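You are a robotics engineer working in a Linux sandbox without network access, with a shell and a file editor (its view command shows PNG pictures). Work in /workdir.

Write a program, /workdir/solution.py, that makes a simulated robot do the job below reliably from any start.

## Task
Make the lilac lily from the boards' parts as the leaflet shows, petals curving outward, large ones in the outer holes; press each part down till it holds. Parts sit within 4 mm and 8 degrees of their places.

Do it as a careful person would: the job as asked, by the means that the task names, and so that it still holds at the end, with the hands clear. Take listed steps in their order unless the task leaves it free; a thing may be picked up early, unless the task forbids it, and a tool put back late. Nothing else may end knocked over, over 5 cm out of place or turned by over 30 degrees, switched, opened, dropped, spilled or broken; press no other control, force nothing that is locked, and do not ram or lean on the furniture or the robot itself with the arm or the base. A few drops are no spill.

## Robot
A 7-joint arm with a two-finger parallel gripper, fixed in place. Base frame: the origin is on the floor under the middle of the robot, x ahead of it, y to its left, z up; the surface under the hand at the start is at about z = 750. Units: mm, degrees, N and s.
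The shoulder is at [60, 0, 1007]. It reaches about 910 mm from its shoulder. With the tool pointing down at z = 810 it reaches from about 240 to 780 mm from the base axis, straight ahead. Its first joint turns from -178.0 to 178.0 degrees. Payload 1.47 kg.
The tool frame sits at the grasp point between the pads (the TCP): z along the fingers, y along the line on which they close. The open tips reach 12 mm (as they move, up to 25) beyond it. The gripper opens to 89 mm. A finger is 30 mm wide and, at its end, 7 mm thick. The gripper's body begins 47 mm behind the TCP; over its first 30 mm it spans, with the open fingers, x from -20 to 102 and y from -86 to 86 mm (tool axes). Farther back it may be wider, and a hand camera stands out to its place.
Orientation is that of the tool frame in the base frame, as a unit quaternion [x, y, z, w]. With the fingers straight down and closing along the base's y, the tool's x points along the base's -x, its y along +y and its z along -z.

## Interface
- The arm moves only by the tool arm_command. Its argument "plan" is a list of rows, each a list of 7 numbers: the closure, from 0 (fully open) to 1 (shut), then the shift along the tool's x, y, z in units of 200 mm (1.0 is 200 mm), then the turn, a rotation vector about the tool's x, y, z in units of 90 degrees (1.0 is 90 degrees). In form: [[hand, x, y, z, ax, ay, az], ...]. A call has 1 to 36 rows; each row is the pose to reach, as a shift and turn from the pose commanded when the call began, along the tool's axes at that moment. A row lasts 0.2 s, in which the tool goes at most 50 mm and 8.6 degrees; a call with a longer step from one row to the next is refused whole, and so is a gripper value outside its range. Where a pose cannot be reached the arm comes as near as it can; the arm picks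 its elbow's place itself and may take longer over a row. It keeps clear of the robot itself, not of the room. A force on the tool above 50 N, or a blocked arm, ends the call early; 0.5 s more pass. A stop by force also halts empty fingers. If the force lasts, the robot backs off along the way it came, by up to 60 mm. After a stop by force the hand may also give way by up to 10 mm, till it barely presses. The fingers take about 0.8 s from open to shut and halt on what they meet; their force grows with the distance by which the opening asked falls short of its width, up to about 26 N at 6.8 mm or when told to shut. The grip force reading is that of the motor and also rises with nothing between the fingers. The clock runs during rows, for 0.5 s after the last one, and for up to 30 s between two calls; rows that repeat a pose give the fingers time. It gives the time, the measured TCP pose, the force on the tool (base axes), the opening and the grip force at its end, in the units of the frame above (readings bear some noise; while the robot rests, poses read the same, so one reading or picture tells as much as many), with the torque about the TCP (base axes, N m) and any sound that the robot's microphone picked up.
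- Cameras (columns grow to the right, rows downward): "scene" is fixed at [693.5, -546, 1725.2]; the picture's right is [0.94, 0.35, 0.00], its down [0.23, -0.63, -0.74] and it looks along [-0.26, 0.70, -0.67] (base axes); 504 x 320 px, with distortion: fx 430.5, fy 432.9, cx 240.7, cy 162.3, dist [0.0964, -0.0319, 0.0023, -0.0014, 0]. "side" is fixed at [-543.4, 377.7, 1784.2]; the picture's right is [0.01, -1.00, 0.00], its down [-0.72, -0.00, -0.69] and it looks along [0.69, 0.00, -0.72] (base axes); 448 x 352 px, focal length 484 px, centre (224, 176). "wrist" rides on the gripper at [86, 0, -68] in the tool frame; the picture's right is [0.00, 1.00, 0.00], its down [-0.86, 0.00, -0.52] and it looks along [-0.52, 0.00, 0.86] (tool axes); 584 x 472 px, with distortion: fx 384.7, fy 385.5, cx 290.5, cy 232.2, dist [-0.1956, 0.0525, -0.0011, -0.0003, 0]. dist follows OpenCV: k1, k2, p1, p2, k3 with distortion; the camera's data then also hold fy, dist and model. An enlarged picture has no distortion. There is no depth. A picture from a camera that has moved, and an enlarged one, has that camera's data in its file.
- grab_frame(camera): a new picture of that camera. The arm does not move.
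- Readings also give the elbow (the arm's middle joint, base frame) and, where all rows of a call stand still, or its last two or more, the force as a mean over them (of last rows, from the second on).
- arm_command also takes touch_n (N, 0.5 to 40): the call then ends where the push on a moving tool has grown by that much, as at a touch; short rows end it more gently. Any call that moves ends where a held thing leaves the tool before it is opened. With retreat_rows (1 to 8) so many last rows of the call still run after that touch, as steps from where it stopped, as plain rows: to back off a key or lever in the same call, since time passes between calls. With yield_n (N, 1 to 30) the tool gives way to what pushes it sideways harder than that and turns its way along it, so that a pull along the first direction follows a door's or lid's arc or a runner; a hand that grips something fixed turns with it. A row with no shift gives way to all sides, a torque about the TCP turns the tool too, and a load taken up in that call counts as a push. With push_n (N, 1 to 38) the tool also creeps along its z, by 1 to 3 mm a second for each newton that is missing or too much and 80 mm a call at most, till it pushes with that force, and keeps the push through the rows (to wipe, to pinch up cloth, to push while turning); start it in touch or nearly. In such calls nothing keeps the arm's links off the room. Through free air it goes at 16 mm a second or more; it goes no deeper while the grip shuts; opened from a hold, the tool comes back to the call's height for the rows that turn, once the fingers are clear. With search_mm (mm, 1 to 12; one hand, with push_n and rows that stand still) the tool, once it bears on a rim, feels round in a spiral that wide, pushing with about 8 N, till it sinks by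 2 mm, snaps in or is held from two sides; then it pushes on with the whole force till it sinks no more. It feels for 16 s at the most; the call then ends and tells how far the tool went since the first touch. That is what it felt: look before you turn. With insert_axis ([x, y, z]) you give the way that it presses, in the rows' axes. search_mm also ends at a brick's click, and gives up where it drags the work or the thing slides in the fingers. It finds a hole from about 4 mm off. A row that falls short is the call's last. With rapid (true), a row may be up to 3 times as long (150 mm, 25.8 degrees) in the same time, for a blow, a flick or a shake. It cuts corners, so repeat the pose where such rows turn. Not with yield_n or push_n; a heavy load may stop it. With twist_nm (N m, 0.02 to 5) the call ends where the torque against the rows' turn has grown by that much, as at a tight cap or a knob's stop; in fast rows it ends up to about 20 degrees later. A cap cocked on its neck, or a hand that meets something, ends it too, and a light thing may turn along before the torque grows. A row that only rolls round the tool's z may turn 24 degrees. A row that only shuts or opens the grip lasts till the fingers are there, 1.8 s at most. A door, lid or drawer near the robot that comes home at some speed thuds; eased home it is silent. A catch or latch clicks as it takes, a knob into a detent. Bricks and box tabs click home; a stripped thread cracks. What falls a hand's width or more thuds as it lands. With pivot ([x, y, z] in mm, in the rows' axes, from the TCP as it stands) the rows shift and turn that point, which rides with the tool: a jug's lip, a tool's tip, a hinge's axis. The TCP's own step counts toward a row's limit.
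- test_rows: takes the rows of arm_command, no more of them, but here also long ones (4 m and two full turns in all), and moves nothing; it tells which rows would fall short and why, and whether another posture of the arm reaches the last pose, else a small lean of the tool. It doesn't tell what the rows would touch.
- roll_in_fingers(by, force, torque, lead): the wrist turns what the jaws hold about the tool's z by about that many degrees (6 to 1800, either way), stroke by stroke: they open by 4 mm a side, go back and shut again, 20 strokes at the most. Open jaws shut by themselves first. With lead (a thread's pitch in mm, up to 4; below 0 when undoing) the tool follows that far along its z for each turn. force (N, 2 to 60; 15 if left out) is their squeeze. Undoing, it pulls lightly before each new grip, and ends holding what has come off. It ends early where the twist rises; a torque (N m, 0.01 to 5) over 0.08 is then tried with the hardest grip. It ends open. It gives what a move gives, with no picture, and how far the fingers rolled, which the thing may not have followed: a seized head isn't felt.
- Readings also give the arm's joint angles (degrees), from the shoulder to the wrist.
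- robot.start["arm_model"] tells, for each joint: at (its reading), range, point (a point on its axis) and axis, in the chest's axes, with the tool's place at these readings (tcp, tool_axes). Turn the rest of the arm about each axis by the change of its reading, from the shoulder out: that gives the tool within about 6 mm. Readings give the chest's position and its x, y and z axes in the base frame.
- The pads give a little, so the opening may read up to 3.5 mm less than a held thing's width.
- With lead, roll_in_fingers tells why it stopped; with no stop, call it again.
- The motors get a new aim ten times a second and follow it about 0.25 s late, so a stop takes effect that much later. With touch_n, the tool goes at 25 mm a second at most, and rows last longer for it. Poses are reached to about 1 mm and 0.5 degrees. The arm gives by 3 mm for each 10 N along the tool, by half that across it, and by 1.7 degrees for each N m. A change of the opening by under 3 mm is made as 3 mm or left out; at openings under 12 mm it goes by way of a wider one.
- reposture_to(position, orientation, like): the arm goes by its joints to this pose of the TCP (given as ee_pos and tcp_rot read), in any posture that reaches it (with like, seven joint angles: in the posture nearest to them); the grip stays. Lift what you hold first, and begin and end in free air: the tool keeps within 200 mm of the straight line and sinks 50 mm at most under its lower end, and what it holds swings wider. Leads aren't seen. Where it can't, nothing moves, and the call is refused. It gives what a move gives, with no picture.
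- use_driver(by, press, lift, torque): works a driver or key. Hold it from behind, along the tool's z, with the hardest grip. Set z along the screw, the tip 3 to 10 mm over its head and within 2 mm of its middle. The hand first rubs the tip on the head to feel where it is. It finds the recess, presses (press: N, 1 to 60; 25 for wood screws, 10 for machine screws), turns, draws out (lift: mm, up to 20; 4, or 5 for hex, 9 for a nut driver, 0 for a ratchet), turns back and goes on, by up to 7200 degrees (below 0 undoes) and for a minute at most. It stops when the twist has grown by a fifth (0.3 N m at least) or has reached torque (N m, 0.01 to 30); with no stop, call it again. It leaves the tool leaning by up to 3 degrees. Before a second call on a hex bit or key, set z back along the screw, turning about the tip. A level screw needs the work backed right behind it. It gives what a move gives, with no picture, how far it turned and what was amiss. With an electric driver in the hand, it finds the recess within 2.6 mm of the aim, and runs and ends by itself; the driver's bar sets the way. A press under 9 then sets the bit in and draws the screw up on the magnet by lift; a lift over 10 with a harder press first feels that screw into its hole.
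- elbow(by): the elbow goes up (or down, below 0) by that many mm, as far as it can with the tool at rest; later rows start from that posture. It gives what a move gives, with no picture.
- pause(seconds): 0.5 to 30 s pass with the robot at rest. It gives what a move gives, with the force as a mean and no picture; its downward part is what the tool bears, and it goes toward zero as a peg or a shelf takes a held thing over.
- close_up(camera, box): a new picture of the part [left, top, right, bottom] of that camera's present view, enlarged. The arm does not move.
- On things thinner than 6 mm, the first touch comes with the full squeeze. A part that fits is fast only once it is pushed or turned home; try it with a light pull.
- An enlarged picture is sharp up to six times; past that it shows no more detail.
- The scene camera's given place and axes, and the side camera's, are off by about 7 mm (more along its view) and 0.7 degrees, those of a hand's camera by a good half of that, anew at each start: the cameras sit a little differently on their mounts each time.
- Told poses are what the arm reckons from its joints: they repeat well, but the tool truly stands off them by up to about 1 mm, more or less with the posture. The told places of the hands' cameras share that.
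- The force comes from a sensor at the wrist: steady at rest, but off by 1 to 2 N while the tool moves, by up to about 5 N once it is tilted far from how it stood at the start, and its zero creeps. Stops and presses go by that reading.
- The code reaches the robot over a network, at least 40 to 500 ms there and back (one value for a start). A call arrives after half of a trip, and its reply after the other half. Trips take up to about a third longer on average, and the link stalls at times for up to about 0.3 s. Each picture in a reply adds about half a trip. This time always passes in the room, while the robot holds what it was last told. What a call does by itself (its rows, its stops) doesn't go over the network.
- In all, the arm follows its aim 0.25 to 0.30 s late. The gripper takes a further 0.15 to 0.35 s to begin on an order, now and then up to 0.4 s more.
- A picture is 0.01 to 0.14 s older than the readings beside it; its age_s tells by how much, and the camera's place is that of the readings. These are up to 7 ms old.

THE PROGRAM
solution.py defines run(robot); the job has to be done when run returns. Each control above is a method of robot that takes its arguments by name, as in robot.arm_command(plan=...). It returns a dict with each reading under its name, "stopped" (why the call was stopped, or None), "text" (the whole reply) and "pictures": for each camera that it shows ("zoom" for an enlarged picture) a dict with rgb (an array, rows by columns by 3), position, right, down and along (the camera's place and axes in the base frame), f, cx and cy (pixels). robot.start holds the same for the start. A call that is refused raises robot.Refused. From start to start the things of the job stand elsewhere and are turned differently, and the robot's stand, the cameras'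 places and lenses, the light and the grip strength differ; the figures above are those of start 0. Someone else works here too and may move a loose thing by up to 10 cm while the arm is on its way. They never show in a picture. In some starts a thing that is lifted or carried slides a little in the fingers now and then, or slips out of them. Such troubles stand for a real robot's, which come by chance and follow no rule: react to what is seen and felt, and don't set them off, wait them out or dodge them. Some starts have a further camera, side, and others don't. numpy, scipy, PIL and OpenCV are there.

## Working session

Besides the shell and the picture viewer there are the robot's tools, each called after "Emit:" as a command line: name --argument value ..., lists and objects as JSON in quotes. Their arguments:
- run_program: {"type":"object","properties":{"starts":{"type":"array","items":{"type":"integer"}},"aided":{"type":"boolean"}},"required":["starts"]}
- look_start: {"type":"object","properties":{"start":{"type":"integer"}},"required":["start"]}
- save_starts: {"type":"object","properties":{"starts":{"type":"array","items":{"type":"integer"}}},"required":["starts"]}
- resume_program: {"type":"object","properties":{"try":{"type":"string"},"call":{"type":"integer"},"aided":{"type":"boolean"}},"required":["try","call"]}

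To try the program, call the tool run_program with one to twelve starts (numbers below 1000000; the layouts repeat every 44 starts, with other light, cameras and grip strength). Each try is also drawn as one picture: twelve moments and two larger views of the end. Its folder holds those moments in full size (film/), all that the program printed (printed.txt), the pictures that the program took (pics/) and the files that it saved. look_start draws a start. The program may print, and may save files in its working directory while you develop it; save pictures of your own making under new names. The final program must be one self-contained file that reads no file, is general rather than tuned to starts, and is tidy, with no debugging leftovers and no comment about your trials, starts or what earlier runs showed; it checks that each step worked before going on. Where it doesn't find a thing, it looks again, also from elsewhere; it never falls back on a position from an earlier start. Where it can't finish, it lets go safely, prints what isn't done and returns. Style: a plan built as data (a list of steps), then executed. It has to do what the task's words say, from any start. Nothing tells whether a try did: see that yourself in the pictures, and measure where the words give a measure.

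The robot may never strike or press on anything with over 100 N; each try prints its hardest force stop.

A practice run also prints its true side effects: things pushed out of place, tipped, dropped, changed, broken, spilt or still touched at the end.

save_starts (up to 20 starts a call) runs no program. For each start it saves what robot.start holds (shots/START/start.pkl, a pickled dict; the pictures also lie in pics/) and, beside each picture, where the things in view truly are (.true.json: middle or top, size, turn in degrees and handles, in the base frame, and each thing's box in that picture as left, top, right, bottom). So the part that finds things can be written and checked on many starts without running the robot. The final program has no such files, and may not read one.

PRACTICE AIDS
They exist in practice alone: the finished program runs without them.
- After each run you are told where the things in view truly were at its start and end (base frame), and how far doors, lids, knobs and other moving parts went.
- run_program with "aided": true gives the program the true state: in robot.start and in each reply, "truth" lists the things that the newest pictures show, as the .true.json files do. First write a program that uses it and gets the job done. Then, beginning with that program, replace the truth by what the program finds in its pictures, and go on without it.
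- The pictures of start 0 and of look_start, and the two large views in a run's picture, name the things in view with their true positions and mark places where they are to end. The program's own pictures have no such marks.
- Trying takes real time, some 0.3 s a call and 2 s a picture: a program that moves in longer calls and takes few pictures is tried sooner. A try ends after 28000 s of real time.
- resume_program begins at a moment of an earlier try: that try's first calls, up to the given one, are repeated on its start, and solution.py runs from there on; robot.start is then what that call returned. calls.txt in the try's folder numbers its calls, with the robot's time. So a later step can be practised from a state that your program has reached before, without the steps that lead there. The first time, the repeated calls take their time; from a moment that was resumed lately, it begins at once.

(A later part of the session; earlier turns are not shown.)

```bash
cd /workdir && ls && ls src && wc src/* && cat src/80_hands.py
```

```text
__pycache__
dev
exp
pics
runs
shots
solution.py
src
src019
src024
src026
src027
src028
src030
src031
src031b
src032
start0
tools
view
10_geometry.py
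20_shapes.py
25_kinds.py
30_vision.py
40_arm.py
50_bench.py
60_grips.py
70_planner.py
80_hands.py
90_plan.py
  201  1121  7585 src/10_geometry.py
   93   538  4552 src/20_shapes.py
  108   612  4356 src/25_kinds.py
  395  2364 20609 src/30_vision.py
  242  1343 11514 src/40_arm.py
  312  1844 15736 src/50_bench.py
  105   673  4906 src/60_grips.py
  213  1499 11626 src/70_planner.py
  333  1669 15866 src/80_hands.py
   49   216  1826 src/90_plan.py
 2051 11879 98576 total


# ---------------------------------------------------------------- doing it

SLIPS = list(product((0, 20, -20, 45, -45), (0, 12)))   # swivels and slides in the fingers to look for


class Florist:
    """Carries out the steps."""

    def __init__(self, bench):
        self.bench, self.arm = bench, bench.arm
        self.grip = self.lay_up = self.seen_opening = None
        self.measured = self.knocked = False
        self.tried_grips, self.placings = [], []

    def make_room(self, step):
        """Lays aside the petals that would be hard to grip once the flower stands beside them."""
        for _ in range(6):
            try:
                if not self.bench.held:
                    pick = next(filter(None, (self.clearing(step, part)
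                                              for part in self.bench.loose_parts())), None)
                    if not pick:
                        return
                    self.pick_up(pick)
                self.put_down(step)
            except Setback as setback:
                print(f"making room: {setback}")

    def clearing(self, step, part):
        """The pick that takes a part out of the flower's way, if it has to go and can."""
        bench = self.bench
        if part.kind in BLADES and within(bench.the(HOLDER).middle, CROWDED - 20)(part.middle):
            later, now = (Planner(bench, step, part, in_bloom=in_bloom) for in_bloom in (True, False))
            pick = later.best_pick(later.stands(), [])
            if not pick or pick.cost > HANDY:
                return next(filter(None, (now.best_pick(seats, self.tried_grips)
                                          for seats in now.rests(part.pose[2, :3]))), None)
        return None

    def carry_out(self, step):
        """Picks and places until a part is home."""
        self.tried_grips = []
        for _ in range(24):
            try:
                if not self.bench.held:
                    self.pick_up(self.choose_pick(step))
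                if self.put_down(step):
                    return
            except Setback as setback:
                print(f"{step.part.name}: {setback}")
        raise Stuck(f"the {step.part.name} could not be put in its place")

    def choose_pick(self, step):
        """The pick that takes a part farthest without being awkward, or one that clears the way."""
        bench = self.bench
        parts = bench.locate(step.part)
        neighbours = [other for other in bench.loose_parts() if other not in parts
                      and any(Space(part.skin).part_gap(other.skin) < 30 for part in parts)]
        for candidates, leeway, budget in ((parts, ROOMY, HANDY + 20 * len(self.tried_grips)),
                                           (parts + neighbours, ROOMY, np.inf), (parts, TIGHT, np.inf)):
            planners = [Planner(bench, step, part, leeway) for part in candidates]
            for choices in zip_longest(*(p.destinations(p.part.pose[2, :3]) for p in planners)):
                picks = [planner.best_pick(seats, self.tried_grips)
                         for planner, seats in zip(planners, choices)]
                picks = [pick for pick in picks if pick and (pick.cost < budget or not pick.seat.depth)]
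                if picks:
                    return min(picks, key=lambda pick: pick.cost)
        raise Stuck(f"no {step.part.name} could be {'gripped' if parts else 'found'}")

    def pick_up(self, pick):
        bench, arm, part = self.bench, self.arm, pick.part
        self.grip, self.placings, self.seen_opening, self.knocked = pick.grip, [], None, False
        self.tried_grips.append(pick.grip)
        if not bench.travel(pick.posture):
            raise Setback("there is no way to it")
        bench.open_wide()
        before = part.skin
        match = Fit([part], bench.views(before), bench.things, NUDGED).solve(4)
        if match < part.kind.likely or length(part.skin - before).mean() > 6:
            self.tried_grips.pop()
            bench.look_again(part.kind.colour, before.mean(0))
            raise Setback("it was not where it had been seen")
        tool = pick_pose(part, pick.grip)[0]
        sunk = 1.5 - min(hand_height(tool, pick.opening), hand_height(tool, closed_opening(pick.grip)))
        tool = shift(max(0, sunk) * Z) @ tool
        arm.fingers(pick.opening)
        came_near, unloaded = arm.move(tool @ shift(-35 * Z)), arm.force[2]
        if not (came_near and arm.move(tool, 4, touch_n=5)) and length((tool - arm.tool)[:3, 3]) > 3:
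            self.lose(part, "the fingers met something")
        arm.fingers(pick.grip.shut)
        arm.rows(np.zeros((3, 6)))
        bench.things.remove(part)
        bench.held, self.measured, self.lay_up = part, bool(pick.seat.depth), part.pose[2, :3]
        part.pose, part.tool = arm.tool @ inverse(pick.grip.hold), arm.tool
        self.lift(tool, unloaded)
        self.check_hold()

    def lift(self, start, unloaded):
        """Lifts the gripped part, unless something heavier comes along."""
        arm = self.arm
        arm.move(shift(12 * Z) @ start, 5)
        if arm.force[2] < unloaded - 1.2:
            arm.move(start, 3, touch_n=12)
            self.lose(self.bench.held, "it is caught")
        if not arm.move(shift(LIFT * Z) @ start, 10):
            arm.move(shift(LIFT * Z) @ start, 10)

    def feels_part(self):
        """A part that slides takes the load off the fingers for a moment, so they get time to follow."""
        arm = self.arm
        if arm.opening > 1.5 and arm.squeeze <= 0.35:
            arm.rows(np.zeros((3, 6)))
        return arm.opening > 1.5 and arm.squeeze > 0.35

    def check_hold(self, also=np.zeros((0, 3))):
        """Makes sure that the part is in the fingers. If it is bound for a hole, measures how it
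        sits there, and returns the views, which also show the given points."""
        bench, arm, part = self.bench, self.arm, self.bench.held
        part.follow(arm.tool)
        part.scale = scale = np.clip(arm.opening / self.grip.width, FLATTEST, 1)
        expected, views = part.pose, bench.views(np.vstack([part.skin, also])) if self.measured else []
        unchanged = abs(arm.opening - (self.seen_opening or self.grip.width)) < 2
        trials = ([([(0, 0)], 0.5)] * unchanged + [(SLIPS, 0.65)] if self.seen_opening
                  else [(SLIPS, part.kind.likely - 0.1 * self.feels_part())])
        for slips, needed in trials if views else []:
            if self.fit_in_hand(views, slips) > needed:
                self.seen_opening, self.knocked = arm.opening, False
                return views
            part.pose, part.scale = expected, scale
        if not self.feels_part():
            self.lose(part, "it is not in the fingers")
        if views and (self.knocked or not unchanged):
            self.measured = False
            raise Setback("it sits askew in the fingers")
        return views

    def fit_in_hand(self, views, slips):
        """The part is squashed between the pads, and may have slid down or swivelled there."""
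        bench, arm, part = self.bench, self.arm, self.bench.held
        downhill = np.degrees(np.arctan2(-arm.tool[2, 0], -arm.tool[2, 2]))
        pads = arm.tool @ shift(12 * Z) @ spin(1, downhill)
        poses = [pads @ shift(slide * Z) @ spin(1, swivel) @ inverse(pads) @ part.pose
                 for swivel, slide in slips]
        freedom = CARRIED if self.seen_opening and part.kind not in BLADES else GRIPPED
        return best_fit(part, poses, views, bench.things, 8, freedom, pads)

    @property
    def hold(self):
        """The tool's pose as seen from the foot of the held part."""
        return inverse(self.bench.held.foot) @ self.bench.held.tool

    def lose(self, part, why):
        """Lets go, and looks where the part is now."""
        self.let_go()
        self.bench.forget(part)
        self.bench.look_again(part.kind.colour, np.r_[part.middle[:2], TABLE + 20], 300)
        raise Setback(why)

    def put_down(self, step):
        """Takes the held part home if it can, else to where it can be gripped better."""
        bench, arm, part = self.bench, self.arm, self.bench.held
        seat = self.carry(step)
        self.line_up(seat)
        snaps, unloaded = arm.snaps, arm.force[2]
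        if seat.depth:
            self.insert(seat, unloaded)
        if seat.final and step.press:
            self.press_home(seat, step.press, snaps, unloaded)
        else:
            self.lower(seat, 3 * (self.grip.rolls and seat.depth > 0), 4, 3)
        snaps = arm.snaps
        self.let_go(seat.final)
        if seat.final and arm.snaps >= snaps:
            bench.flower.append(part)
        self.inspect(part, seat, part in bench.flower and step.press > 0)
        return part in bench.flower

    def carry(self, step):
        """Carries the part to the best kind of seat that has not failed too often in this grip."""
        bench = self.bench
        bench.glance_at(bench.the(HOLDER), bench.fixed)
        planner = Planner(bench, step, bench.held, TIGHT)
        grip = self.grip._replace(lead=self.hold)
        for rank, seats in enumerate(planner.destinations(self.lay_up)):
            while seats and self.placings.count(rank) < 3 and (self.measured or not seats[0].depth):
                self.placings.append(rank)
                placing = planner.best_placing(seats, grip, self.arm.joints)
                if not placing:
                    break
                try:
                    if bench.travel(placing.posture):
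                        return placing.seat
                except Setback:
                    self.check_hold()
                    raise
                seats = [seat for seat in seats if seat is not placing.seat]
        self.set_down()
        self.lose(bench.held, "there was nowhere to take it")

    def set_down(self):
        """Lowers the held part till it rests on something."""
        arm, part = self.arm, self.bench.held
        part.follow(arm.tool)
        arm.move_by((TABLE + 2 - part.skin[:, 2].min()) * Z, 5, touch_n=3)

    def above(self, seat, height):
        return shift(height * Z) @ seat.pose @ self.hold

    def foot_offset(self, seat):
        return (self.arm.tool @ inverse(self.hold) - seat.pose)[:3, 3]

    def sight(self, seat):
        """Measures the held part and its seat in the same pictures."""
        bench, planned = self.bench, seat.pose
        around = np.vstack([thing.skin for thing in bench.group(seat.base)])
        views = self.check_hold(around[length(around - planned[:3, 3]) < 70])
        if seat.depth:
            bench.confirm(seat.base, views)
        if length((seat.pose - planned)[:3, 3]) > 10:
            self.back_out(seat, "its seat has been moved")

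    def line_up(self, seat):
        """Brings the part over the seat. One that is to be laid down may touch down early."""
        arm = self.arm
        for _ in range(4):
            self.sight(seat)
            goal = self.above(seat, seat.depth + HOVER)
            near = length((goal - arm.tool)[:3, 3]) < 30 and turn_between(goal, arm.tool) < 10
            if not arm.move(goal, 5, touch_n=4):
                break
            if near:
                return
        if seat.depth:
            self.back_out(seat, "it could not be lined up")

    def lower(self, seat, height, force, step):
        """Goes down to a height over the seat, or to a touch; tells whether it got there."""
        self.arm.move_by((height - self.foot_offset(seat)[2]) * Z, step, touch_n=force)
        return self.foot_offset(seat)[2] < height + 2

    def insert(self, seat, unloaded):
        """Starts the part on its way in, and looks that it is in.

        Feeling round for a hole drags a board along, so there it is left to a second try.
        """
        arm, may_feel = self.arm, seat.final or self.placings[-1] in self.placings[:-1]
        self.lower(seat, seat.depth - 9, 3, 2)
        for options in ({}, {"search_mm": 4})[:1 + may_feel]:
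            if self.foot_offset(seat)[2] > seat.depth - 4:
                arm.press(6, unloaded, **options)
        self.sight(seat)
        offset = self.foot_offset(seat)
        if offset[2] > seat.depth - 4 or length(offset[:2]) > 6:
            self.back_out(seat, "it did not find the hole")

    def press_home(self, seat, force, snaps, unloaded):
        """Presses till the part snaps in; if nothing is heard, tries it with a light pull."""
        arm = self.arm
        if self.lower(seat, -7, 4, 3) and arm.snaps == snaps:
            self.back_out(seat, "it met nothing to snap into")
        for more in (0, 8):
            if arm.snaps == snaps:
                arm.press(force + more, unloaded)
        pressed = arm.tool
        if arm.snaps == snaps:
            if arm.move_by(8 * Z, 1, touch_n=5):
                self.back_out(seat, "it did not snap in")
            arm.move(pressed, 3)

    def back_out(self, seat, why):
        self.knocked = True
        self.arm.move_by((seat.depth + HOVER + 20 - self.foot_offset(seat)[2]) * Z, 10)
        raise Setback(why)

    def let_go(self, at_home=False):
        """Opens the fingers and draws the hand back till it is clear."""
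        bench, arm, part = self.bench, self.arm, self.bench.held
        if part:
            part.pose, part.scale = arm.tool @ inverse(self.hold), 1.0
            bench.things.append(part)
            bench.held = None
            arm.fingers(release_opening(part.kind, self.grip, at_home))
        arm.move(arm.aim @ shift(-bench.space().way_out(arm.tool, arm.opening) * Z), 12)

    def inspect(self, part, seat, fast):
        """Looks where a part has ended up that was let go on a seat. One that is fast cannot be gone."""
        bench, spot = self.bench, apply(seat.pose, part.kind.shape.middle)
        poses, clearly = [seat.pose, part.pose], part.kind.likely + 0.2
        bench.open_wide()
        views = bench.views(np.vstack([surroundings(spot, 75), part.skin]))
        if seat.depth:
            bench.confirm(seat.base, views)
            poses += [seat.pose @ spin(2, yaw) for yaw in range(0, 360, 20) if not fast]
        if coloured_share(views, part.kind.colour, part.skin)[1].mean() < 1.7:
            views = bench.look_at(spot, 230, views)
        match = best_fit(part, poses, views, bench.things)
        if match < clearly:
            part.pose, views = seat.pose, bench.survey(spot, 280)
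            bench.find_again(seat.base, views)
            match = best_fit(part, [seat.pose, *poses], views, bench.things)
        if fast and match < clearly:
            part.pose = seat.pose
        elif match < part.kind.likely:
            bench.forget(part)
            bench.find_parts(part.kind.colour, views, spot, 170)
        askew = turn_between(part.pose, seat.pose) if part.kind in BLADES else between(part.pose[:3, 2], Z)
        if part in bench.flower and (askew > 6 or length((part.pose - seat.pose)[:3, 3]) > 4):
            bench.flower.remove(part)

    def review(self):
        """Looks at the flower from several sides, whether all its petals are still there."""
        bench = self.bench
        views = bench.survey(bench.the(CALYX).middle, 300)
        bench.find_again(bench.the(HOLDER), views)
        for petal in [part for part in bench.flower if part.kind in BLADES]:
            share, count = coloured_share(views, lilac, petal.skin)
            if (share * count).sum() < 0.4 * count.sum():
                bench.forget(petal)

    def withdraw(self, step):
        """Lays down what is still held, and takes the hand clear."""
        bench, arm = self.bench, self.arm
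        self.measured, self.placings = False, []
        with suppress(Setback, Stuck):
            if bench.held:
                self.put_down(step)
        if bench.held:
            self.set_down()
            self.let_go()
        bench.reaches(tucked(arm.joints))
```

```bash
cd /workdir && cat src/70_planner.py; cat tools/ed.py; cat tools/build.sh
```

```text
# ---------------------------------------------------------------- choosing grips and seats

HOVER = 10      # the gap over a seat at which a part is lined up
LIFT = 60       # a part is lifted by this much before it is carried
APPROACH = 70   # the hand takes a last look from this far behind a grip
HANDY = 105     # a pick that costs more than this is awkward
CROWDED = 260   # within this distance the flower may be in the hand's way

# play: the fingers open at least this much wider than a part. room: the least gap around the hand.
Leeway = namedtuple("Leeway", "play room")
ROOMY, TIGHT = Leeway(8, 1.5), Leeway(4, 0.2)


class Seat(namedtuple("Seat", "base spot turn depth final cost", defaults=[0, False, 0])):
    """A place for a part on a base; the part goes on or in by `depth`."""

    @property
    def pose(self):
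        base = self.base.pose
        return shift(apply(base, self.spot)) @ spin(2, heading(base[:3, 0])) @ self.turn


Pick = namedtuple("Pick", "cost part grip opening posture seat")
Placing = namedtuple("Placing", "cost seat posture")

# Which way may be up, in a part's own frame, when it is set on the table; the handiest ways first.
# From the last of them, petals and leaves tip over onto their sides.
PETAL_RESTS = [[(1, -0.45, 0.3), (-1, -0.45, 0.3), (0, -1, 0.6)],
               [(side * x, y, z) for side in (1, -1)
                for x, y, z in ((1, 0.3, -0.1), (0.8, 0.4, 0.5), (0.5, 0.3, 0.8))]]
RESTS = {LARGE: PETAL_RESTS, SMALL: PETAL_RESTS, CALYX: [[Z], [X, Y, -X, -Y]],
         LEAVES: [[Z], [(0, 1, 0.25), (0, -1, 0.25)], [(1, 0, 0.1), (-1, 0, 0.1)]]}


def pick_pose(part, grip):
    """Where the tool goes for a grip, and how wide the part is between the fingers there."""
    tool, skin = part.pose @ grip.hold, part.skin
    if grip.rolls:
        pinched = apply(tool, between_pads(skin, tool, grip.width))
        roll = untwist(aligning(tool[:3, 1], tool[:3, 1] * [1, 1, 0]))
        tool = about(pinched[pinched[:, 2].argmin()], twist(roll / max(1, length(roll) / 50))) @ tool
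    local = apply(inverse(tool), skin)
    across = np.r_[0, local[(abs(local[:, 0]) < 17) & (local[:, 2] < tip_depth(16) + 2), 1]]
    return tool @ shift((across.min() + across.max()) / 2 * Y), min(np.ptp(across), OPEN - ROOMY.play)


def closed_opening(grip):
    return max(grip.shut, 0.7 * grip.width)


def release_opening(kind, grip, at_home):
    """Between the large petals, the fingers only ease off a small one."""
    return grip.width + (24 if grip.rolls else -1 if at_home and kind is SMALL else 5)


class Planner:
    """Finds a grip on a part and a seat for it that the arm has room and reach for."""

    def __init__(self, bench, step, part, leeway=ROOMY, in_bloom=False):
        self.bench, self.step, self.part, self.leeway = bench, step, part, leeway
        points = bench.space([part], in_bloom).points
        x, y, z = apply(inverse(part.pose), points).T
        pin = (np.hypot(x, y) < 5) & (z > 3) & (z < 19) & (part.kind is LEAVES)
        self.space, self.on_pin = Space(points[~pin]), pin.any()
        self.homeless, self.trials = set(), 0
        self.own = Space(part.kind.shape.skin)

    def destinations(self, up):
        """Lists of seats, best first, for a part that lay with `up` on top."""
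        yield self.final_seats() if self.part.kind is self.step.part else []
        yield [] if self.part.kind in (LEAVES, CALYX) else self.stands()
        yield from self.rests(up)

    def rests(self, up):
        handier = True
        for ups in RESTS.get(self.part.kind, []):
            handier = handier and between(np.array(ups), up).min() > 45
            yield sum(map(self.free_spots, ups), []) if handier else []
        yield self.free_spots(up)

    def final_seats(self):
        step, bench = self.step, self.bench
        base = bench.the(step.base)
        offset = heading(bench.the(step.facing).pose[:3, 0]) - heading(base.pose[:3, 0])
        seats = [Seat(base, spot, spin(2, offset + yaw), step.depth, True) for spot, yaw in step.places]
        taken = [thing.pose[:3, 3] for thing in bench.things
                 if thing.kind is step.part and thing is not self.part]
        return [seat for seat in seats if all(length(seat.pose[:3, 3] - at) > 12 for at in taken)]

    def stands(self):
        """The free holes of the boards."""
        seats, skin = [], self.own.points[::5]
        for base in map(self.bench.the, (STEM_BOARD, PETAL_BOARD)):
            around = self.bench.space([self.part, base])
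            holes = [Seat(base, hole - 15 * Z, spin(2, yaw), 16.5)
                     for hole in base.kind.shape.holes for yaw in range(0, 360, 20)]
            seats += [seat for seat in holes if around.part_gap(apply(seat.pose, skin)) > 8]
        return seats

    def free_spots(self, up):
        """Spots on the bare table, beside and between the boards."""
        base, turn = self.bench.the(PETAL_BOARD), aligning(up, Z) @ shift(-self.part.kind.shape.middle)
        turn = shift(-apply(turn, self.own.points)[:, 2].min() * Z) @ turn
        places = apply(self.bench.row, RESTING_SPOTS)
        beside, overhead = (self.space.tree.query(places + height * Z)[0] for height in (0, 150))
        cost = (0.1 * abs(length(places[:, :2]) - 520) - beside.clip(0, 70) - 0.4 * overhead.clip(0, 120)
                - 0.3 * length(places - self.bench.the(HOLDER).middle).clip(0, CROWDED)
                - 0.3 * RESTING_SPOTS[:, 1].clip(None, 30) + 0.03 * length(places - self.part.middle))
        spots = apply(inverse(base.pose), places)
        seats = [Seat(base, spot + drop * Z, spin(2, yaw) @ turn, cost=drop)
                 for spot in spots[cost.argsort()[:4:3]] for drop in (1, 12, 25) for yaw in range(0, 360, 45)]
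        return [seat._replace(cost=seat.cost + 25 * max(0, self.foot_first(seat.pose) + 0.4))
                for seat in seats]

    def foot_first(self, pose):
        """How much a part's foot points at the robot; so laid, it is hard to grip for standing it up."""
        return unit(pose[:3, :3] @ self.part.kind.shape.middle)[:2] @ unit(pose[:2, 3])

    @cached_property
    def rough_grips(self):
        return rough_grips(self.part)

    def best_pick(self, seats, avoid):
        """The best grip on the part for these seats, if possible unlike those to avoid."""
        if not seats:
            return None
        part, ups = self.part, np.unique(np.round([seat.turn[2, :3] for seat in seats], 3), axis=0)
        grips = [grip for grip in grips_of(part.kind) + ([] if seats[0].depth else self.rough_grips)
                 if self.suits(grip, seats[0])]
        holds, rolls = np.array([grip.hold for grip in grips]), [grip.rolls for grip in grips]
        tools = part.pose @ holds
        first, slant = between(tools[:, :3, 2], -Z), abs(tools[:, 2, 1])
        last = between(holds[:, None, :3, 2], -ups).min(1)
        hides_foot = (holds[:, :3, 0] * holds[:, :3, 3]).sum(1) > 5
        tries = sum(turn_between(holds, other.hold @ spin(2, flip)) < 12
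                    for other in avoid for flip in (0, 180))
        costs = ([grip.cost for grip in grips] + 0.15 * first + (first - 48).clip(0) + 0.3 * last
                 + (last - 60).clip(0) + 25 * slant ** 2 + 25 * hides_foot * bool(seats[0].depth)
                 + 25 * tries)
        usable = (first < 65) & (last < 100) & (slant < np.where(rolls, 0.85, 0.7)) & (tries < 4)
        self.trials = 0
        return cheapest([(costs[k], grips[k]) for k in np.flatnonzero(usable)],
                        lambda cost, grip: self.pick(cost, grip, part, seats), 4)

    def suits(self, grip, seat):
        clamps_pin = self.on_pin and grip.shut < 0.8 * grip.width
        return grip.serves >= (HOME if seat.final else STAND if seat.depth else MOVE) and not clamps_pin

    def pick(self, cost, grip, part, seats):
        if id(grip) in self.homeless if seats[0].final else self.trials > 600:
            return None
        space, (tool, width), (play, least) = self.space, pick_pose(part, grip), self.leeway
        opening, shut, joints = width + play, closed_opening(grip), self.bench.arm.joints
        if min(hand_height(tool, opening), hand_height(tool, shut)) < 1.5:
            return None
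        room = space.hand_gap(tool, opening, APPROACH, closing=part.kind is not LEAVES)
        if (room < least or space.hand_gap(tool, shut) < least
                or self.own.hand_gap(inverse(part.pose) @ tool, opening) < least):
            return None
        posture = space.posture(tool @ shift(-APPROACH * Z), joints, [tool, shift(LIFT * Z) @ tool])
        if posture is None:
            return None
        placing = self.best_placing(seats, grip, posture, 2)
        if not placing:
            self.homeless.update([id(grip)] * seats[0].final)
            return None
        if not any(space.route(posture, q, NARROW) for q in (tucked(posture), joints)):
            self.trials += 50
            return None
        cost += (2 * max(0, 4 - room) + 0.3 * awkwardness(posture) + 0.02 * abs(posture - joints).max()
                 + placing.cost)
        wider = min(OPEN, opening + 6)
        has_room = space.hand_gap(tool, wider, APPROACH) >= min(room, 4) and hand_height(tool, wider) > 1
        return Pick(cost, part, grip, wider if has_room else opening, posture, placing.seat)

    def best_placing(self, seats, grip, posture, patience=6):
        options, start = [], forward(posture)[0]
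        for seat in seats:
            tool = seat.pose @ grip.lead
            backward = -tool[:2, 2] @ unit(tool[:2, 3])
            if self.suits(grip, seat) and (seat.depth or abs(tool[2, 1]) < 0.85):
                brink = self.bench.brink(apply(seat.pose, self.part.kind.shape.middle))
                options.append((15 * max(0, backward + 0.3) + 0.02 * turn_between(tool, start) + 0.1 * brink
                                + 0.015 * length((tool - start)[:3, 3]) + seat.cost, seat, tool))
        return cheapest(options, lambda *option: self.placing(*option, grip, posture), patience)

    def placing(self, cost, seat, tool, grip, near):
        space, hover = self.space, shift((seat.depth + HOVER) * Z)
        opening = release_opening(self.part.kind, grip, seat.final)
        height, least = hand_height(tool, opening), self.leeway.room
        if height < least or not len(postures(hover @ tool)):
            return None
        self.trials += 1
        room = space.hand_gap(tool, opening, APPROACH)
        if (room < least or space.hand_gap(hover @ tool, grip.width) < least
                or space.posture(hover @ tool, near, [tool]) is None):
            return None
        cost += 4 * max(0, 6 - room) + 0.8 * max(0, 25 - height) * bool(seat.depth)
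        back = max(space.way_out(tool, opening), self.own.way_out(grip.lead, opening))
        skin, inward = apply(hover @ seat.pose, self.own.points[::4]), -unit(tool[:3, 3] * [1, 1, 0])
        for entry in (20 * Z, 45 * Z, 20 * Z + 60 * inward, 20 * Z + 70 * seat.pose[:3, 1],
                      75 * Z + 60 * inward, 80 * Z):
            way = np.linspace(0.2, 1, 9)[:, None, None] * entry + skin
            start = shift(entry) @ hover @ tool
            if (space.part_room(way[-1]) > 15 and space.hand_room(start, grip.width) > 15
                    and space.part_room(way.reshape(-1, 3)) > 2):
                posture = space.posture(start, near, [hover @ tool, tool, tool @ shift(-back * Z)])
                if posture is not None:
                    cost += 0.3 * awkwardness(posture) + 0.02 * abs(posture - near).max()
                    return Placing(cost, seat, posture)
        return None

def sub(p,a,b):
    p='/workdir/'+(p if '/' in p else __import__('glob').glob('/workdir/src/'+p+'*')[0][9:])
    s=open(p).read()
    assert s.count(a)==1,(p,s.count(a),a)
    open(p,'w').write(s.replace(a,b))
def cut(p,a,b,new):
    "replace from marker a up to (not including) marker b (None: the end)"
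    p='/workdir/'+(p if '/' in p else __import__('glob').glob('/workdir/src/'+p+'*')[0][9:])
    s=open(p).read()
    assert s.count(a)==1,(p,s.count(a),a)
    i=s.index(a);j=len(s) if b is None else s.index(b,i+1)
    open(p,'w').write(s[:i]+new+s[j:])
#!/bin/bash
# build.sh [limit_s] [extra files]: development build with logging; "final" for the clean file
cd /workdir
if [ "$1" = final ]; then cat src/*.py > solution.py; else L=${1:-2400}; shift; (cat src/*.py dev/spy.py; echo "_LIMIT=$L"; cat dev/trace.py "$@") > solution.py; fi
python -m py_compile solution.py && wc -l solution.py
```

```bash
cd /workdir && cat src/30_vision.py src/25_kinds.py
```

```text
# ---------------------------------------------------------------- vision

HOLE_PATCH = np.array([(x, y, 0) for x, y in product(np.linspace(-5.5, 5.5, 15), repeat=2)
                       if np.hypot(x, y) < 5.7])


class View:
    """An undistorted picture of a spot. `mount` is the correction of its camera's `told` pose."""

    def __init__(self, picture, told, mount, spot):
        self.rgb = cv2.GaussianBlur(picture["rgb"].astype(np.float32), (0, 0), 0.7)
        self.channels = cv2.split(self.rgb)
        self.size = np.array(self.rgb.shape[1::-1])
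        self.focus, self.centre = picture["f"], np.array([picture["cx"], picture["cy"]]) - 0.5
        self.told, self.mount = told, mount
        self.distance = length(spot - self.pose[:3, 3])
        self.scale = self.focus / self.distance
        self.masks, self.fields = {}, {}
        self.hidden, self.hides_held = np.zeros((2, *self.rgb.shape[:2]), np.uint8)

    def mark_hand(self, tool, corners):
        """Notes what the hand hides. Of a finger beyond a held part, only one face can hide that."""
        eye = apply(inverse(tool), self.pose[:3, 3])
        for box in corners.reshape(-1, 8, 3):
            beyond = (box[:, 1] > max(0, eye[1] - 5)).all() or (box[:, 1] < min(0, eye[1] + 5)).all()
            face = slice(4, 8) if eye[0] > 0 else slice(4)
            self.hidden |= self.paint(apply(tool, box), [slice(8)])
            self.hides_held |= self.paint(apply(tool, box), [face if beyond else slice(8)])

    def mark_balls(self, balls):
        """Notes what is hidden by those balls that are in front of the spot."""
        for pixel, depth, ball in zip(*self.project(balls[:, :3]), balls):
            if ball[3] < depth and length(ball[:3] - self.pose[:3, 3]) < self.distance:
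                for image in (self.hidden, self.hides_held):
                    cv2.circle(image, pixel.astype(int).tolist(), int(ball[3] * self.focus / depth), 1, -1)

    @property
    def pose(self):
        return self.told @ self.mount

    def project(self, points):
        """Pixels and depths of points of the base frame."""
        pose = self.pose
        seen = (points - pose[:3, 3]) @ pose[:3, :3]
        depth = np.maximum(seen[..., 2], 10)
        return seen[..., :2] / depth[..., None] * self.focus + self.centre, depth

    def read(self, image, pixels):
        column, row = np.moveaxis(np.round(pixels).astype(int).clip(0, self.size - 1), -1, 0)
        return image[row, column]

    def shows(self, pixels, blind=None):
        inside = ((pixels > 5) & (pixels < self.size - 6)).all(-1)
        return inside & (self.read(self.hidden if blind is None else blind, pixels) == 0)

    def paint(self, corners, pieces):
        image = np.zeros(self.rgb.shape[:2], np.uint8)
        pixels = np.round(self.project(corners)[0] * 16).astype(np.int32)
        for piece in pieces:
            cv2.fillConvexPoly(image, cv2.convexHull(pixels[piece]), 1, 8, 4)
        return image

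    def silhouette(self, thing):
        return self.paint(apply(thing.placing, thing.kind.shape.corners), thing.kind.shape.pieces)

    def mask(self, colour):
        if colour not in self.masks:
            self.masks[colour] = cv2.medianBlur(colour(self).astype(np.uint8), 3)
        return self.masks[colour]

    def field(self, colour):
        """The distance from each pixel to the colour, and its slopes."""
        if colour not in self.fields:
            mask = self.mask(colour)
            outside, inside = (cv2.distanceTransform(m, cv2.DIST_L2, 5).clip(0, 999)
                               for m in (1 - mask, mask))
            distance = cv2.GaussianBlur(outside - inside, (0, 0), 1)
            self.fields[colour] = np.dstack([distance, *np.gradient(distance)[::-1]])
        return self.fields[colour]

    def blind_to(self, thing, others, held):
        """Where the outline of a thing cannot be told from the fingers or from other things."""
        blind = np.zeros_like(self.hidden)
        depth = self.project(thing.middle)[1]
        for other in others:
            hides = other.kind.freedom is LOOSE and self.project(other.middle)[1] < depth
            if other is not thing and (hides or other.kind.colour in (thing.kind.colour, lilac)):
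                blind |= self.silhouette(other)
        blind = cv2.dilate(blind, None, iterations=int(1.5 * self.focus / depth) + 1)
        return blind | (self.hides_held if held else self.hidden)

    def edge_offsets(self, thing, blind, reach):
        """Outline pixels with their depths and normals, and how far outside them the edge is."""
        pixels, depths = self.project(apply(thing.placing, thing.kind.shape.corners))
        scale = self.focus / depths.mean()
        points, normals = [np.zeros((0, 2))], [np.zeros((0, 2))]
        for line in cv2.findContours(self.silhouette(thing), cv2.RETR_LIST, cv2.CHAIN_APPROX_NONE)[0]:
            if len(line) > 20:
                index = np.arange(0, len(line), int(np.clip(2 * scale, 2, 12)))
                near = line[(index + np.arange(-3, 4)[:, None]) % len(line), 0]
                points.append(near[2:5].mean(0))
                normals.append(unit((near[-1] - near[0])[:, ::-1] * [-1, 1]))
        points, normals = np.vstack(points), np.vstack(normals)
        shown = self.shows(points, blind)
        points, normals = points[shown], normals[shown]
        if not len(points):
            return np.zeros((0, 6))
        span = int(min(reach * scale, 80)) + 6
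        steps = np.arange(-span, span + 1)
        grid = (points[:, None] + normals[:, None] * steps[:, None]).astype(np.float32)
        inside = self.read(self.mask(thing.kind.colour), grid) > 0
        leaves = inside[:, 3:-5] & ~inside[:, 4:-4]
        nearest = np.where(leaves, abs(steps[4:-4] - 0.5), np.inf).argmin(1)[:, None]
        window = nearest + np.arange(1, 6)
        contrast = length(np.diff(cv2.remap(self.rgb, grid, None, cv2.INTER_LINEAR), axis=1))
        weight = np.take_along_axis(contrast, window, 1) ** 4 + 1e-9
        offsets = (weight * (steps[window] + 0.5)).sum(1) / weight.sum(1)
        return np.c_[points, depths[cKDTree(pixels).query(points)[1]], normals,
                     np.where(leaves.any(1), offsets, np.nan)]

    def hole_offsets(self, thing, blind):
        """The same for the dark middles of a thing's holes, along columns and along rows."""
        holes = thing.kind.shape.holes
        pixels, depths = self.project(apply(thing.placing, holes))
        patches = self.project(apply(thing.placing, holes[:, None] + HOLE_PATCH))[0]
        shown = self.shows(patches, blind).all(1)
        if not shown.any() or between(thing.pose[:3, 2], self.pose[:3, 3] - thing.middle) > 62:
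            return np.zeros((0, 6))
        light = cv2.remap(self.rgb, patches.astype(np.float32), None, cv2.INTER_LINEAR).sum(2) + 1
        dark = np.maximum(0, 0.65 - light / np.percentile(light, 85, axis=1)[:, None]) + 1e-9
        offsets = (dark[..., None] * patches).sum(1) / dark.sum(1)[:, None] - pixels
        offsets[dark.mean(1) < 0.03] = np.nan
        return np.vstack([np.c_[pixels, depths, 0 * pixels + way, offsets @ way][shown]
                          for way in np.eye(2)])

    def evidence(self, thing, blind, reach):
        """Points of a thing, which are on its outline, and which way, how far and how surely they are off."""
        edges, holes = self.edge_offsets(thing, blind, reach), self.hole_offsets(thing, blind)
        rows = np.vstack([edges, np.repeat(holes, 12 if thing.kind.freedom is FLAT else 2, 0)])
        rays, depths, normals = (rows[:, :2] - self.centre) / self.focus, rows[:, 2], rows[:, 3:5]
        points = apply(self.pose, np.c_[rays, np.ones(len(rays))] * depths[:, None])
        ways = np.c_[normals, -(normals * rays).sum(1)] @ self.pose[:3, :3].T
        pixel = depths / self.focus
        return points, np.arange(len(rows)) < len(edges), ways, rows[:, 5] * pixel, 0.5 + 0.7 * pixel


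def camera_pose(picture):
    axes = Rotation.from_matrix(np.c_[picture["right"], picture["down"], picture["along"]])
    return frame(axes.as_matrix(), picture["position"])


def leverage(pose, points, ways):
    """How far points go along their ways for each shift and turn in the frame of a pose."""
    return np.c_[ways @ pose[:3, :3], np.radians(np.cross(points - pose[:3, 3], ways)) @ pose[:3, :3]]


class Fit:
    """Moves things, as one body, until their outlines and holes match the views.

    For a held thing, `pads` is the frame in which it can shift and turn.
    """

    def __init__(self, things, views, others=(), freedom=None, pads=None):
        self.things, self.pads = things, pads
        self.sights = [(thing, view, view.blind_to(thing, others, held=pads is not None))
                       for thing in things for view in views]
        self.stiffness = 1 / (np.r_[freedom or things[0].kind.freedom, 0.08] + 1e-5) ** 2
        self.motion = np.zeros(8)
        self.match = self.matched = 0

    @property
    def pivot(self):
        return shift(self.things[0].middle) if self.pads is None else self.pads

    def equations(self, reach, mounts=()):
        """Normal equations in the body's shift, turn, squash and swell, and the mounts' shifts and turns."""
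        matrix = np.diag(np.r_[self.stiffness, np.zeros(6 * len(mounts))])
        vector = np.r_[-self.stiffness * self.motion, np.zeros(6 * len(mounts))]
        matched, total, pivot = 0, 10, self.pivot
        for thing, view, blind in self.sights:
            points, on_outline, ways, offsets, noise = view.evidence(thing, blind, reach)
            offsets = np.nan_to_num(offsets, nan=1e6) - on_outline * self.motion[7]
            _, across, _, middle = thing.tool[:3].T
            slopes = np.column_stack([
                leverage(pivot, apply(inverse(thing.squash), points), ways @ thing.squash[:3, :3]),
                (ways @ across) * ((points - middle) @ across), on_outline,
                *(-leverage(view.pose, points, ways) * (mount is view.mount) for mount in mounts)])
            weights = 1 / (noise * (1 + (offsets / (0.4 * noise + 0.4 * reach)) ** 2)) ** 2
            matrix += slopes.T * weights @ slopes
            vector += slopes.T * weights @ offsets
            matched, total = matched + (abs(offsets) < noise).sum(), total + len(offsets)
        self.match, self.matched = matched / total, matched
        return matrix, vector

    def step(self, motion):
        self.motion += motion
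        change = self.pivot @ twist(motion) @ inverse(self.pivot)
        for thing in self.things:
            thing.pose = change @ thing.pose
            thing.scale = min(1, thing.scale * np.exp(motion[6]))

    def solve(self, reach=6):
        """Returns the share of the visible outline that matches."""
        for span in [*np.geomspace(reach, 1, int(4 + reach / 2)), 1]:
            matrix, vector = self.equations(span)
            self.step(np.linalg.solve(matrix[:8, :8], vector[:8]))
        return self.match


def turn_to_holes(calyx, views, others, pads):
    """Turns a calyx round its axis if that explains its holes clearly better; tells whether it did."""
    turns, votes = spin(2, np.r_[0:60:2, -60:0:2]), np.zeros(60)
    for view in views:
        copy = Thing(CALYX, calyx.pose)
        fit = Fit([copy], [view], others, SHIFTED, pads)
        fit.solve(4)
        for k, turn in enumerate(turns):
            offsets = view.hole_offsets(Thing(CALYX, copy.pose @ turn), fit.sights[0][2])[:, 5]
            votes[k] += np.nansum(np.exp(-(length(offsets.reshape(2, -1).T) / view.scale / 1.5) ** 2))
    better = votes.max() > votes[0] + 1.5
    if better:
        calyx.pose = calyx.pose @ turns[votes.argmax()]
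    return better


def best_fit(thing, poses, views, others, reach=6, freedom=None, pads=None):
    """Fits a thing from one pose after another till it matches well; keeps the best, returns its match."""
    best, others = (-1, thing), [other for other in others if other is not thing]
    for pose in poses:
        trial = Thing(thing.kind, pose, thing.tool, thing.scale)
        match = Fit([trial], views, others, freedom, pads).solve(reach)
        if thing.kind is CALYX and match > 0.3 and turn_to_holes(trial, views, others, pads):
            match = Fit([trial], views, others, freedom, pads).solve(2)
        if match > best[0] + 0.03:
            best = (match, trial)
        if match > thing.kind.likely + 0.25:
            break
    thing.pose, thing.scale = best[1].pose, best[1].scale
    return best[0]


def calibrate(cameras, things, views, reach):
    """Fits the cameras' mounts together with all the things, and corrects them in place."""
    fits, mounts = [Fit([thing], views, things) for thing in things], [c.mount for c in cameras]
    stiffness = 1 / np.concatenate([camera.doubt for camera in cameras]) ** 2
    for span in np.geomspace(reach, 1, 8):
        total, pull = np.diag(stiffness), -stiffness * np.concatenate([*map(untwist, mounts)])
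        parts = []
        for fit in fits:
            matrix, vector = fit.equations(span, mounts)
            parts.append(np.linalg.solve(matrix[:8, :8], np.c_[matrix[:8, 8:], vector[:8]]))
            total += matrix[8:, 8:] - matrix[8:, :8] @ parts[-1][:, :-1]
            pull += vector[8:] - matrix[8:, :8] @ parts[-1][:, -1]
        motions = np.linalg.solve(total, pull)
        for mount, motion in zip(mounts, motions.reshape(-1, 6)):
            mount[:] = mount @ twist(motion)
        for fit, part in zip(fits, parts):
            fit.step(part[:, -1] - part[:, :-1] @ motions)


def aim_roughly(mount, boards, views):
    """Turns a mount until the boards, and not their surroundings, cover the wood in its views."""
    views = [view for view in views if view.mount is mount]
    grid = np.array(list(product(range(-136, 137, 8), range(-92, 93, 8), [8])))
    points = np.array([apply(board.pose, grid) for board in boards])

    def cover(turn):
        mount[:] = turn
        return (coloured_share(views, wood, points)[0] @ board_pattern(*grid.T[:2])).sum()

    mount[:] = max((spin(0, a) @ spin(1, b) for a, b in product(np.arange(-2.6, 2.7, 0.2), repeat=2)),
                   key=cover)


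def coloured_share(views, colour, points):
    """For each point, the share of the views showing it that see the colour there, and their number."""
    hits = count = 0
    for view in views:
        pixels = view.project(points)[0]
        shown = view.shows(pixels)
        hits, count = hits + shown * view.read(view.mask(colour), pixels), count + shown
    return hits / np.maximum(count, 1), count


def find_patch(views, colour, height, pattern, yaws, allowed):
    """The pose on the table at which a pattern (above 0: the colour, below 0: not it) fits best."""
    grid = np.stack(np.meshgrid(np.arange(-100.0, 1100, 4), np.arange(-900.0, 900, 4),
                                [TABLE + height], indexing="ij"), -1)[:, :, 0]
    share, count = coloured_share(views, colour, grid)
    permitted = allowed(grid)
    local = grid[:101, :101] - grid[50, 50]
    best = (0, None)
    for yaw in yaws:
        weights = pattern(*np.moveaxis(apply(spin(2, -yaw), local)[..., :2], -1, 0))
        score = permitted
        for image, zone in ((share, weights > 0), ((count > 0) - share, weights < 0)):
            score = score * cv2.filter2D(image, -1, zone / zone.sum(), borderType=cv2.BORDER_CONSTANT)
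        if score.max() > best[0]:
            spot = grid[np.unravel_index(score.argmax(), score.shape)] - height * Z
            best = (score.max(), shift(spot) @ spin(2, yaw))
    return best


def guesses(kind, views, turns, spots, keep):
    """Draws many poses into the kind's colour at once; returns the best distinct ones as things."""
    points = kind.shape.sample(36) - kind.shape.middle
    for softness in np.geomspace(12, 1.5, 20):
        arms = points @ turns.transpose(0, 2, 1)
        matrix, vector, cost = 0.5 * np.eye(6), 0, 0
        for view in views:
            pixels, depths = view.project(arms + spots[:, None])
            field, shown = view.read(view.field(kind.colour), pixels), view.shows(pixels)
            misses = np.maximum(field[..., 0] * depths / view.focus, 0) * shown
            inward = -(field[..., 1:] * (pixels - view.centre)).sum(-1) / view.focus
            ways = np.dstack([field[..., 1:], inward]) @ view.pose[:3, :3].T
            slopes = np.dstack([ways, np.cross(arms, ways) / 30])
            weighted = slopes.transpose(0, 2, 1) * ((misses > 0) / (1 + (misses / softness) ** 2))[:, None]
            matrix, vector = matrix + weighted @ slopes, vector - weighted @ misses[..., None]
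            cost = cost + (np.minimum(misses, 4) + 0.7 * ~shown).mean(1)
        motion = 1.3 * np.linalg.solve(matrix, vector)[..., 0]
        order = cost.argsort()[:max(60, int(0.92 * len(cost)))]
        spots = (spots + motion[:, :3])[order]
        turns = (Rotation.from_rotvec(motion[:, 3:] / 30).as_matrix() @ turns)[order]
    found = []
    for turn, spot in zip(turns, spots):
        thing = Thing(kind, frame(turn, spot) @ shift(-kind.shape.middle))
        if len(found) < keep and not any(alike(thing, other) for other in found):
            found.append(thing)
    return found


def alike(a, b):
    same_axis = between(a.pose[:3, 2], b.pose[:3, 2]) < 30
    return same_axis and cKDTree(a.skin).query(b.skin[::9])[0].max() < 10


def recognise(kinds, views, spot, others):
    """The thing of one of these kinds that best explains what is at a spot, and its match."""
    best = (0, None)
    turns = Rotation.random(260, random_state=1).as_matrix()
    for kind in kinds:
        anchors = np.resize(kind.shape.sample(13) - kind.shape.middle, (260, 3, 1))
        for thing in guesses(kind, views, turns, spot - 0.5 * (turns @ anchors)[..., 0], 5):
            upside_down = [thing.pose @ about(28 * Z, spin(0, 180))] if kind is CALYX else []
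            match = best_fit(thing, [thing.pose, *upside_down], views, others)
            if match > best[0] and supported(thing, others):
                best = (match, thing)
    return best


def supported(thing, others):
    """Whether a thing rests on something; an end of it may hang over the table's edge."""
    heights = thing.skin[:, 2] - TABLE
    gap = cKDTree(np.vstack([other.skin for other in others])).query(thing.skin)[0].min()
    return np.percentile(heights, 20) > -3 and min(heights.min(), gap) < 6


def discover(wanted, views, centre, radius, known):
    """Finds things of the wanted kinds, all of one colour, near a spot and apart from known ones."""
    wanted, found, colour, likely = list(wanted), [], wanted[0].colour, wanted[0].likely
    across = np.arange(-radius, radius, 4.0)
    cells = np.stack(np.meshgrid(centre[0] + across, centre[1] + across,
                                 np.arange(TABLE + 3, centre[2] + 110, 4)), -1).reshape(-1, 3)
    cells = cells[length((cells - centre)[:, :2]) < np.where(cells[:, 2] < TABLE + 130, radius, 90)]
    share, count = coloured_share(views, colour, cells)
    cells = cells[(share > 0.74) & (count >= max(2, 0.6 * len(views)))]

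    def apart(points, thing, distance):
        return cKDTree(thing.skin).query(points, distance_upper_bound=distance + 1)[0] > distance

    for thing in known:
        if thing.kind.colour is colour:
            cells = cells[apart(cells, thing, 10)]
    untried, options = cells, []
    for _ in range(8 + 5 * len(wanted)):
        options.sort(key=lambda option: option[0])
        if options and options[-1][0] > likely + (0.27 if len(untried) > 6 else 0.05):
            thing = options.pop()[1]
            found.append(thing)
            wanted.remove(thing.kind)
            untried = untried[apart(untried, thing, 10)]
            options = [(Fit([other], views, known + found).solve(3), other) for _, other in options
                       if other.kind in wanted and apart(other.skin, thing, 4).mean() > 0.7]
        elif wanted and len(untried) > 6:
            seeds = untried[::len(untried) // 500 + 1]
            seed = seeds[cKDTree(untried).query_ball_point(seeds, 22, return_length=True).argmax()]
            match, thing = recognise(dict.fromkeys(wanted), views, seed, known + found)
            untried = untried[length(untried - seed) > 22]
            if match > likely - 0.05 and all(apart(thing.skin, other, 3).mean() > 0.7
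                                             for other in known + found if other.kind.colour is colour):
                options.append((match, thing))
                untried = untried[apart(untried, thing, 5)]
    return found


# ---------------------------------------------------------------- the things of the job

def lilac(view):
    r, g, b = view.channels
    return (r + b > 2.22 * g + 4) & (b > 0.93 * r)


def green(view):
    r, g, b = view.channels
    return (r + b < 1.58 * g - 2) & (r < 0.87 * g)


def wood(view):
    r, g, b = view.channels
    return (r - b > 0.34 * g + 3) & (r > 1.06 * g) & (r < 1.8 * g)


def greyness(view):
    """The brightness of pixels that have no colour, else 0."""
    r, g, b = view.channels
    return g * ((abs(r - b) < 0.29 * g) & (abs(r + b - 2 * g) < 0.2 * g))


def pale(view):
    return greyness(view) > np.clip(1.8 * np.percentile(view.channels[1], 15), 65, 110)


def white(view):
    """Slender things that are grey or white and brighter than the table around them, or lilac."""
    grey, size = greyness(view), min(250, int(50 * view.scale))
    ground = cv2.medianBlur(grey.astype(np.uint8), size | 1)
    found = ((grey > 1.3 * ground + 5) & (grey > 45) | lilac(view)).astype(np.uint8)
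    brush = cv2.getStructuringElement(cv2.MORPH_ELLIPSE, (size // 17 | 3,) * 2)
    return cv2.morphologyEx(cv2.medianBlur(found, 3), cv2.MORPH_CLOSE, brush)


def ring(radius, first, height):
    return [apply(spin(2, first + yaw), [radius, 0, height]) for yaw in (0, 120, 240)]


def board():
    return Shape().box((-120, -75, 0), (120, 75, 8), 5)


# How far a thing may be from where it is thought to be: shifts, turns, squash.
LOOSE = (15, 15, 15, 20, 20, 20, 0)
FLAT = (15, 15, 0.1, 0.05, 0.05, 10, 0)
SETTLED = (0.3, 0.3, 0.2, 0.02, 0.02, 0.5, 0)
NUDGED = (1, 1, 1, 3, 3, 3, 0)
SHIFTED = (3, 3, 3, 0.5, 0.5, 0.5, 0)
GRIPPED = (1, 0.7, 2, 3, 3, 3, 0.03)
CARRIED = (1, 0.3, 2, 0.1, 3, 0.1, 0.03)

# likely: the share of its outline that has to match for a thing to count as seen.
Kind = namedtuple("Kind", "name colour shape freedom likely", defaults=[0.45])
HOLDER = Kind("holder", pale, Shape().turned([(55, 10), (55, 15), (54, 16), (13, 16), (13, 50)], 64)
              .drilled([(0, 0, 47.5)]), FLAT)
PETAL_BOARD = Kind("petal board", wood, board().box((-87, 3, 8), (87, 27, 26))
                   .box((-87, -57, 8), (87, -33, 26))
                   .drilled(list(product((-75, 0, 75), (15, -45), [24.5]))), FLAT)
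STEM_BOARD = Kind("stem board", wood, board().box((-97, 23, 8), (-73, 47, 36))
                  .box((58, -52, 8), (82, -28, 26)).box((33, 36, 8), (37, 40, 24))
                  .box((-12, -37, 8), (-8, -33, 24))
                  .drilled([(-85, 35, 34.5), (70, -40, 24.5)]), FLAT)
STEM = Kind("stem", green, Shape().turned([(3, 0), (3, 25), (3, 53), (6, 59), (6, 75), (3, 75.1),
                                           (3, 95), (3, 115), (3, 139), (2.2, 140)]), LOOSE)
LEAVES = Kind("leaf pair", green, Shape().turned([(7, 0), (7, 10), (7, 20)], 24)
              .blade(LEAF_BLADE, 90).blade(LEAF_BLADE, -90).drilled([(0, 0, 18.5)]), LOOSE)
CALYX = Kind("calyx", green, Shape().turned([(7.5, 0), (7.5, 10), (23, 18), (23, 38)], 40)
             .drilled(ring(16.5, 90, 36.5) + ring(10.5, 30, 36.5) + [(0, 0, 36.5)]), LOOSE)
LARGE = Kind("large petal", lilac, Shape().turned(PEG).blade(LARGE_BLADE), LOOSE)
SMALL = Kind("small petal", lilac, Shape().turned(PEG).blade(SMALL_BLADE), LOOSE)
STAMENS = Kind("stamen bunch", white,
               Shape().turned(PEG + [(3, 40), (3, 56), (9.5, 92), (10, 100), (8, 104)]), LOOSE, 0.3)


class Thing:
    """One thing of a kind. Between the fingers of `tool` it is squashed to `scale`."""

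    def __init__(self, kind, pose, tool=np.eye(4), scale=1.0):
        self.kind, self.pose, self.tool, self.scale = kind, pose, tool, scale

    def follow(self, tool):
        self.pose, self.tool = tool @ inverse(self.tool) @ self.pose, tool

    @property
    def squash(self):
        return self.tool @ np.diag([1, self.scale, 1, 1]) @ inverse(self.tool)

    @property
    def placing(self):
        return self.squash @ self.pose

    @property
    def foot(self):
        """The pose of its lower end, which a squash may shift and lean."""
        placing = self.placing
        return frame((aligning(self.pose[:3, 2], placing[:3, 2]) @ self.pose)[:3, :3], placing[:3, 3])

    @property
    def middle(self):
        return apply(self.pose, self.kind.shape.middle)

    @property
    def skin(self):
        return apply(self.placing, self.kind.shape.skin)
```

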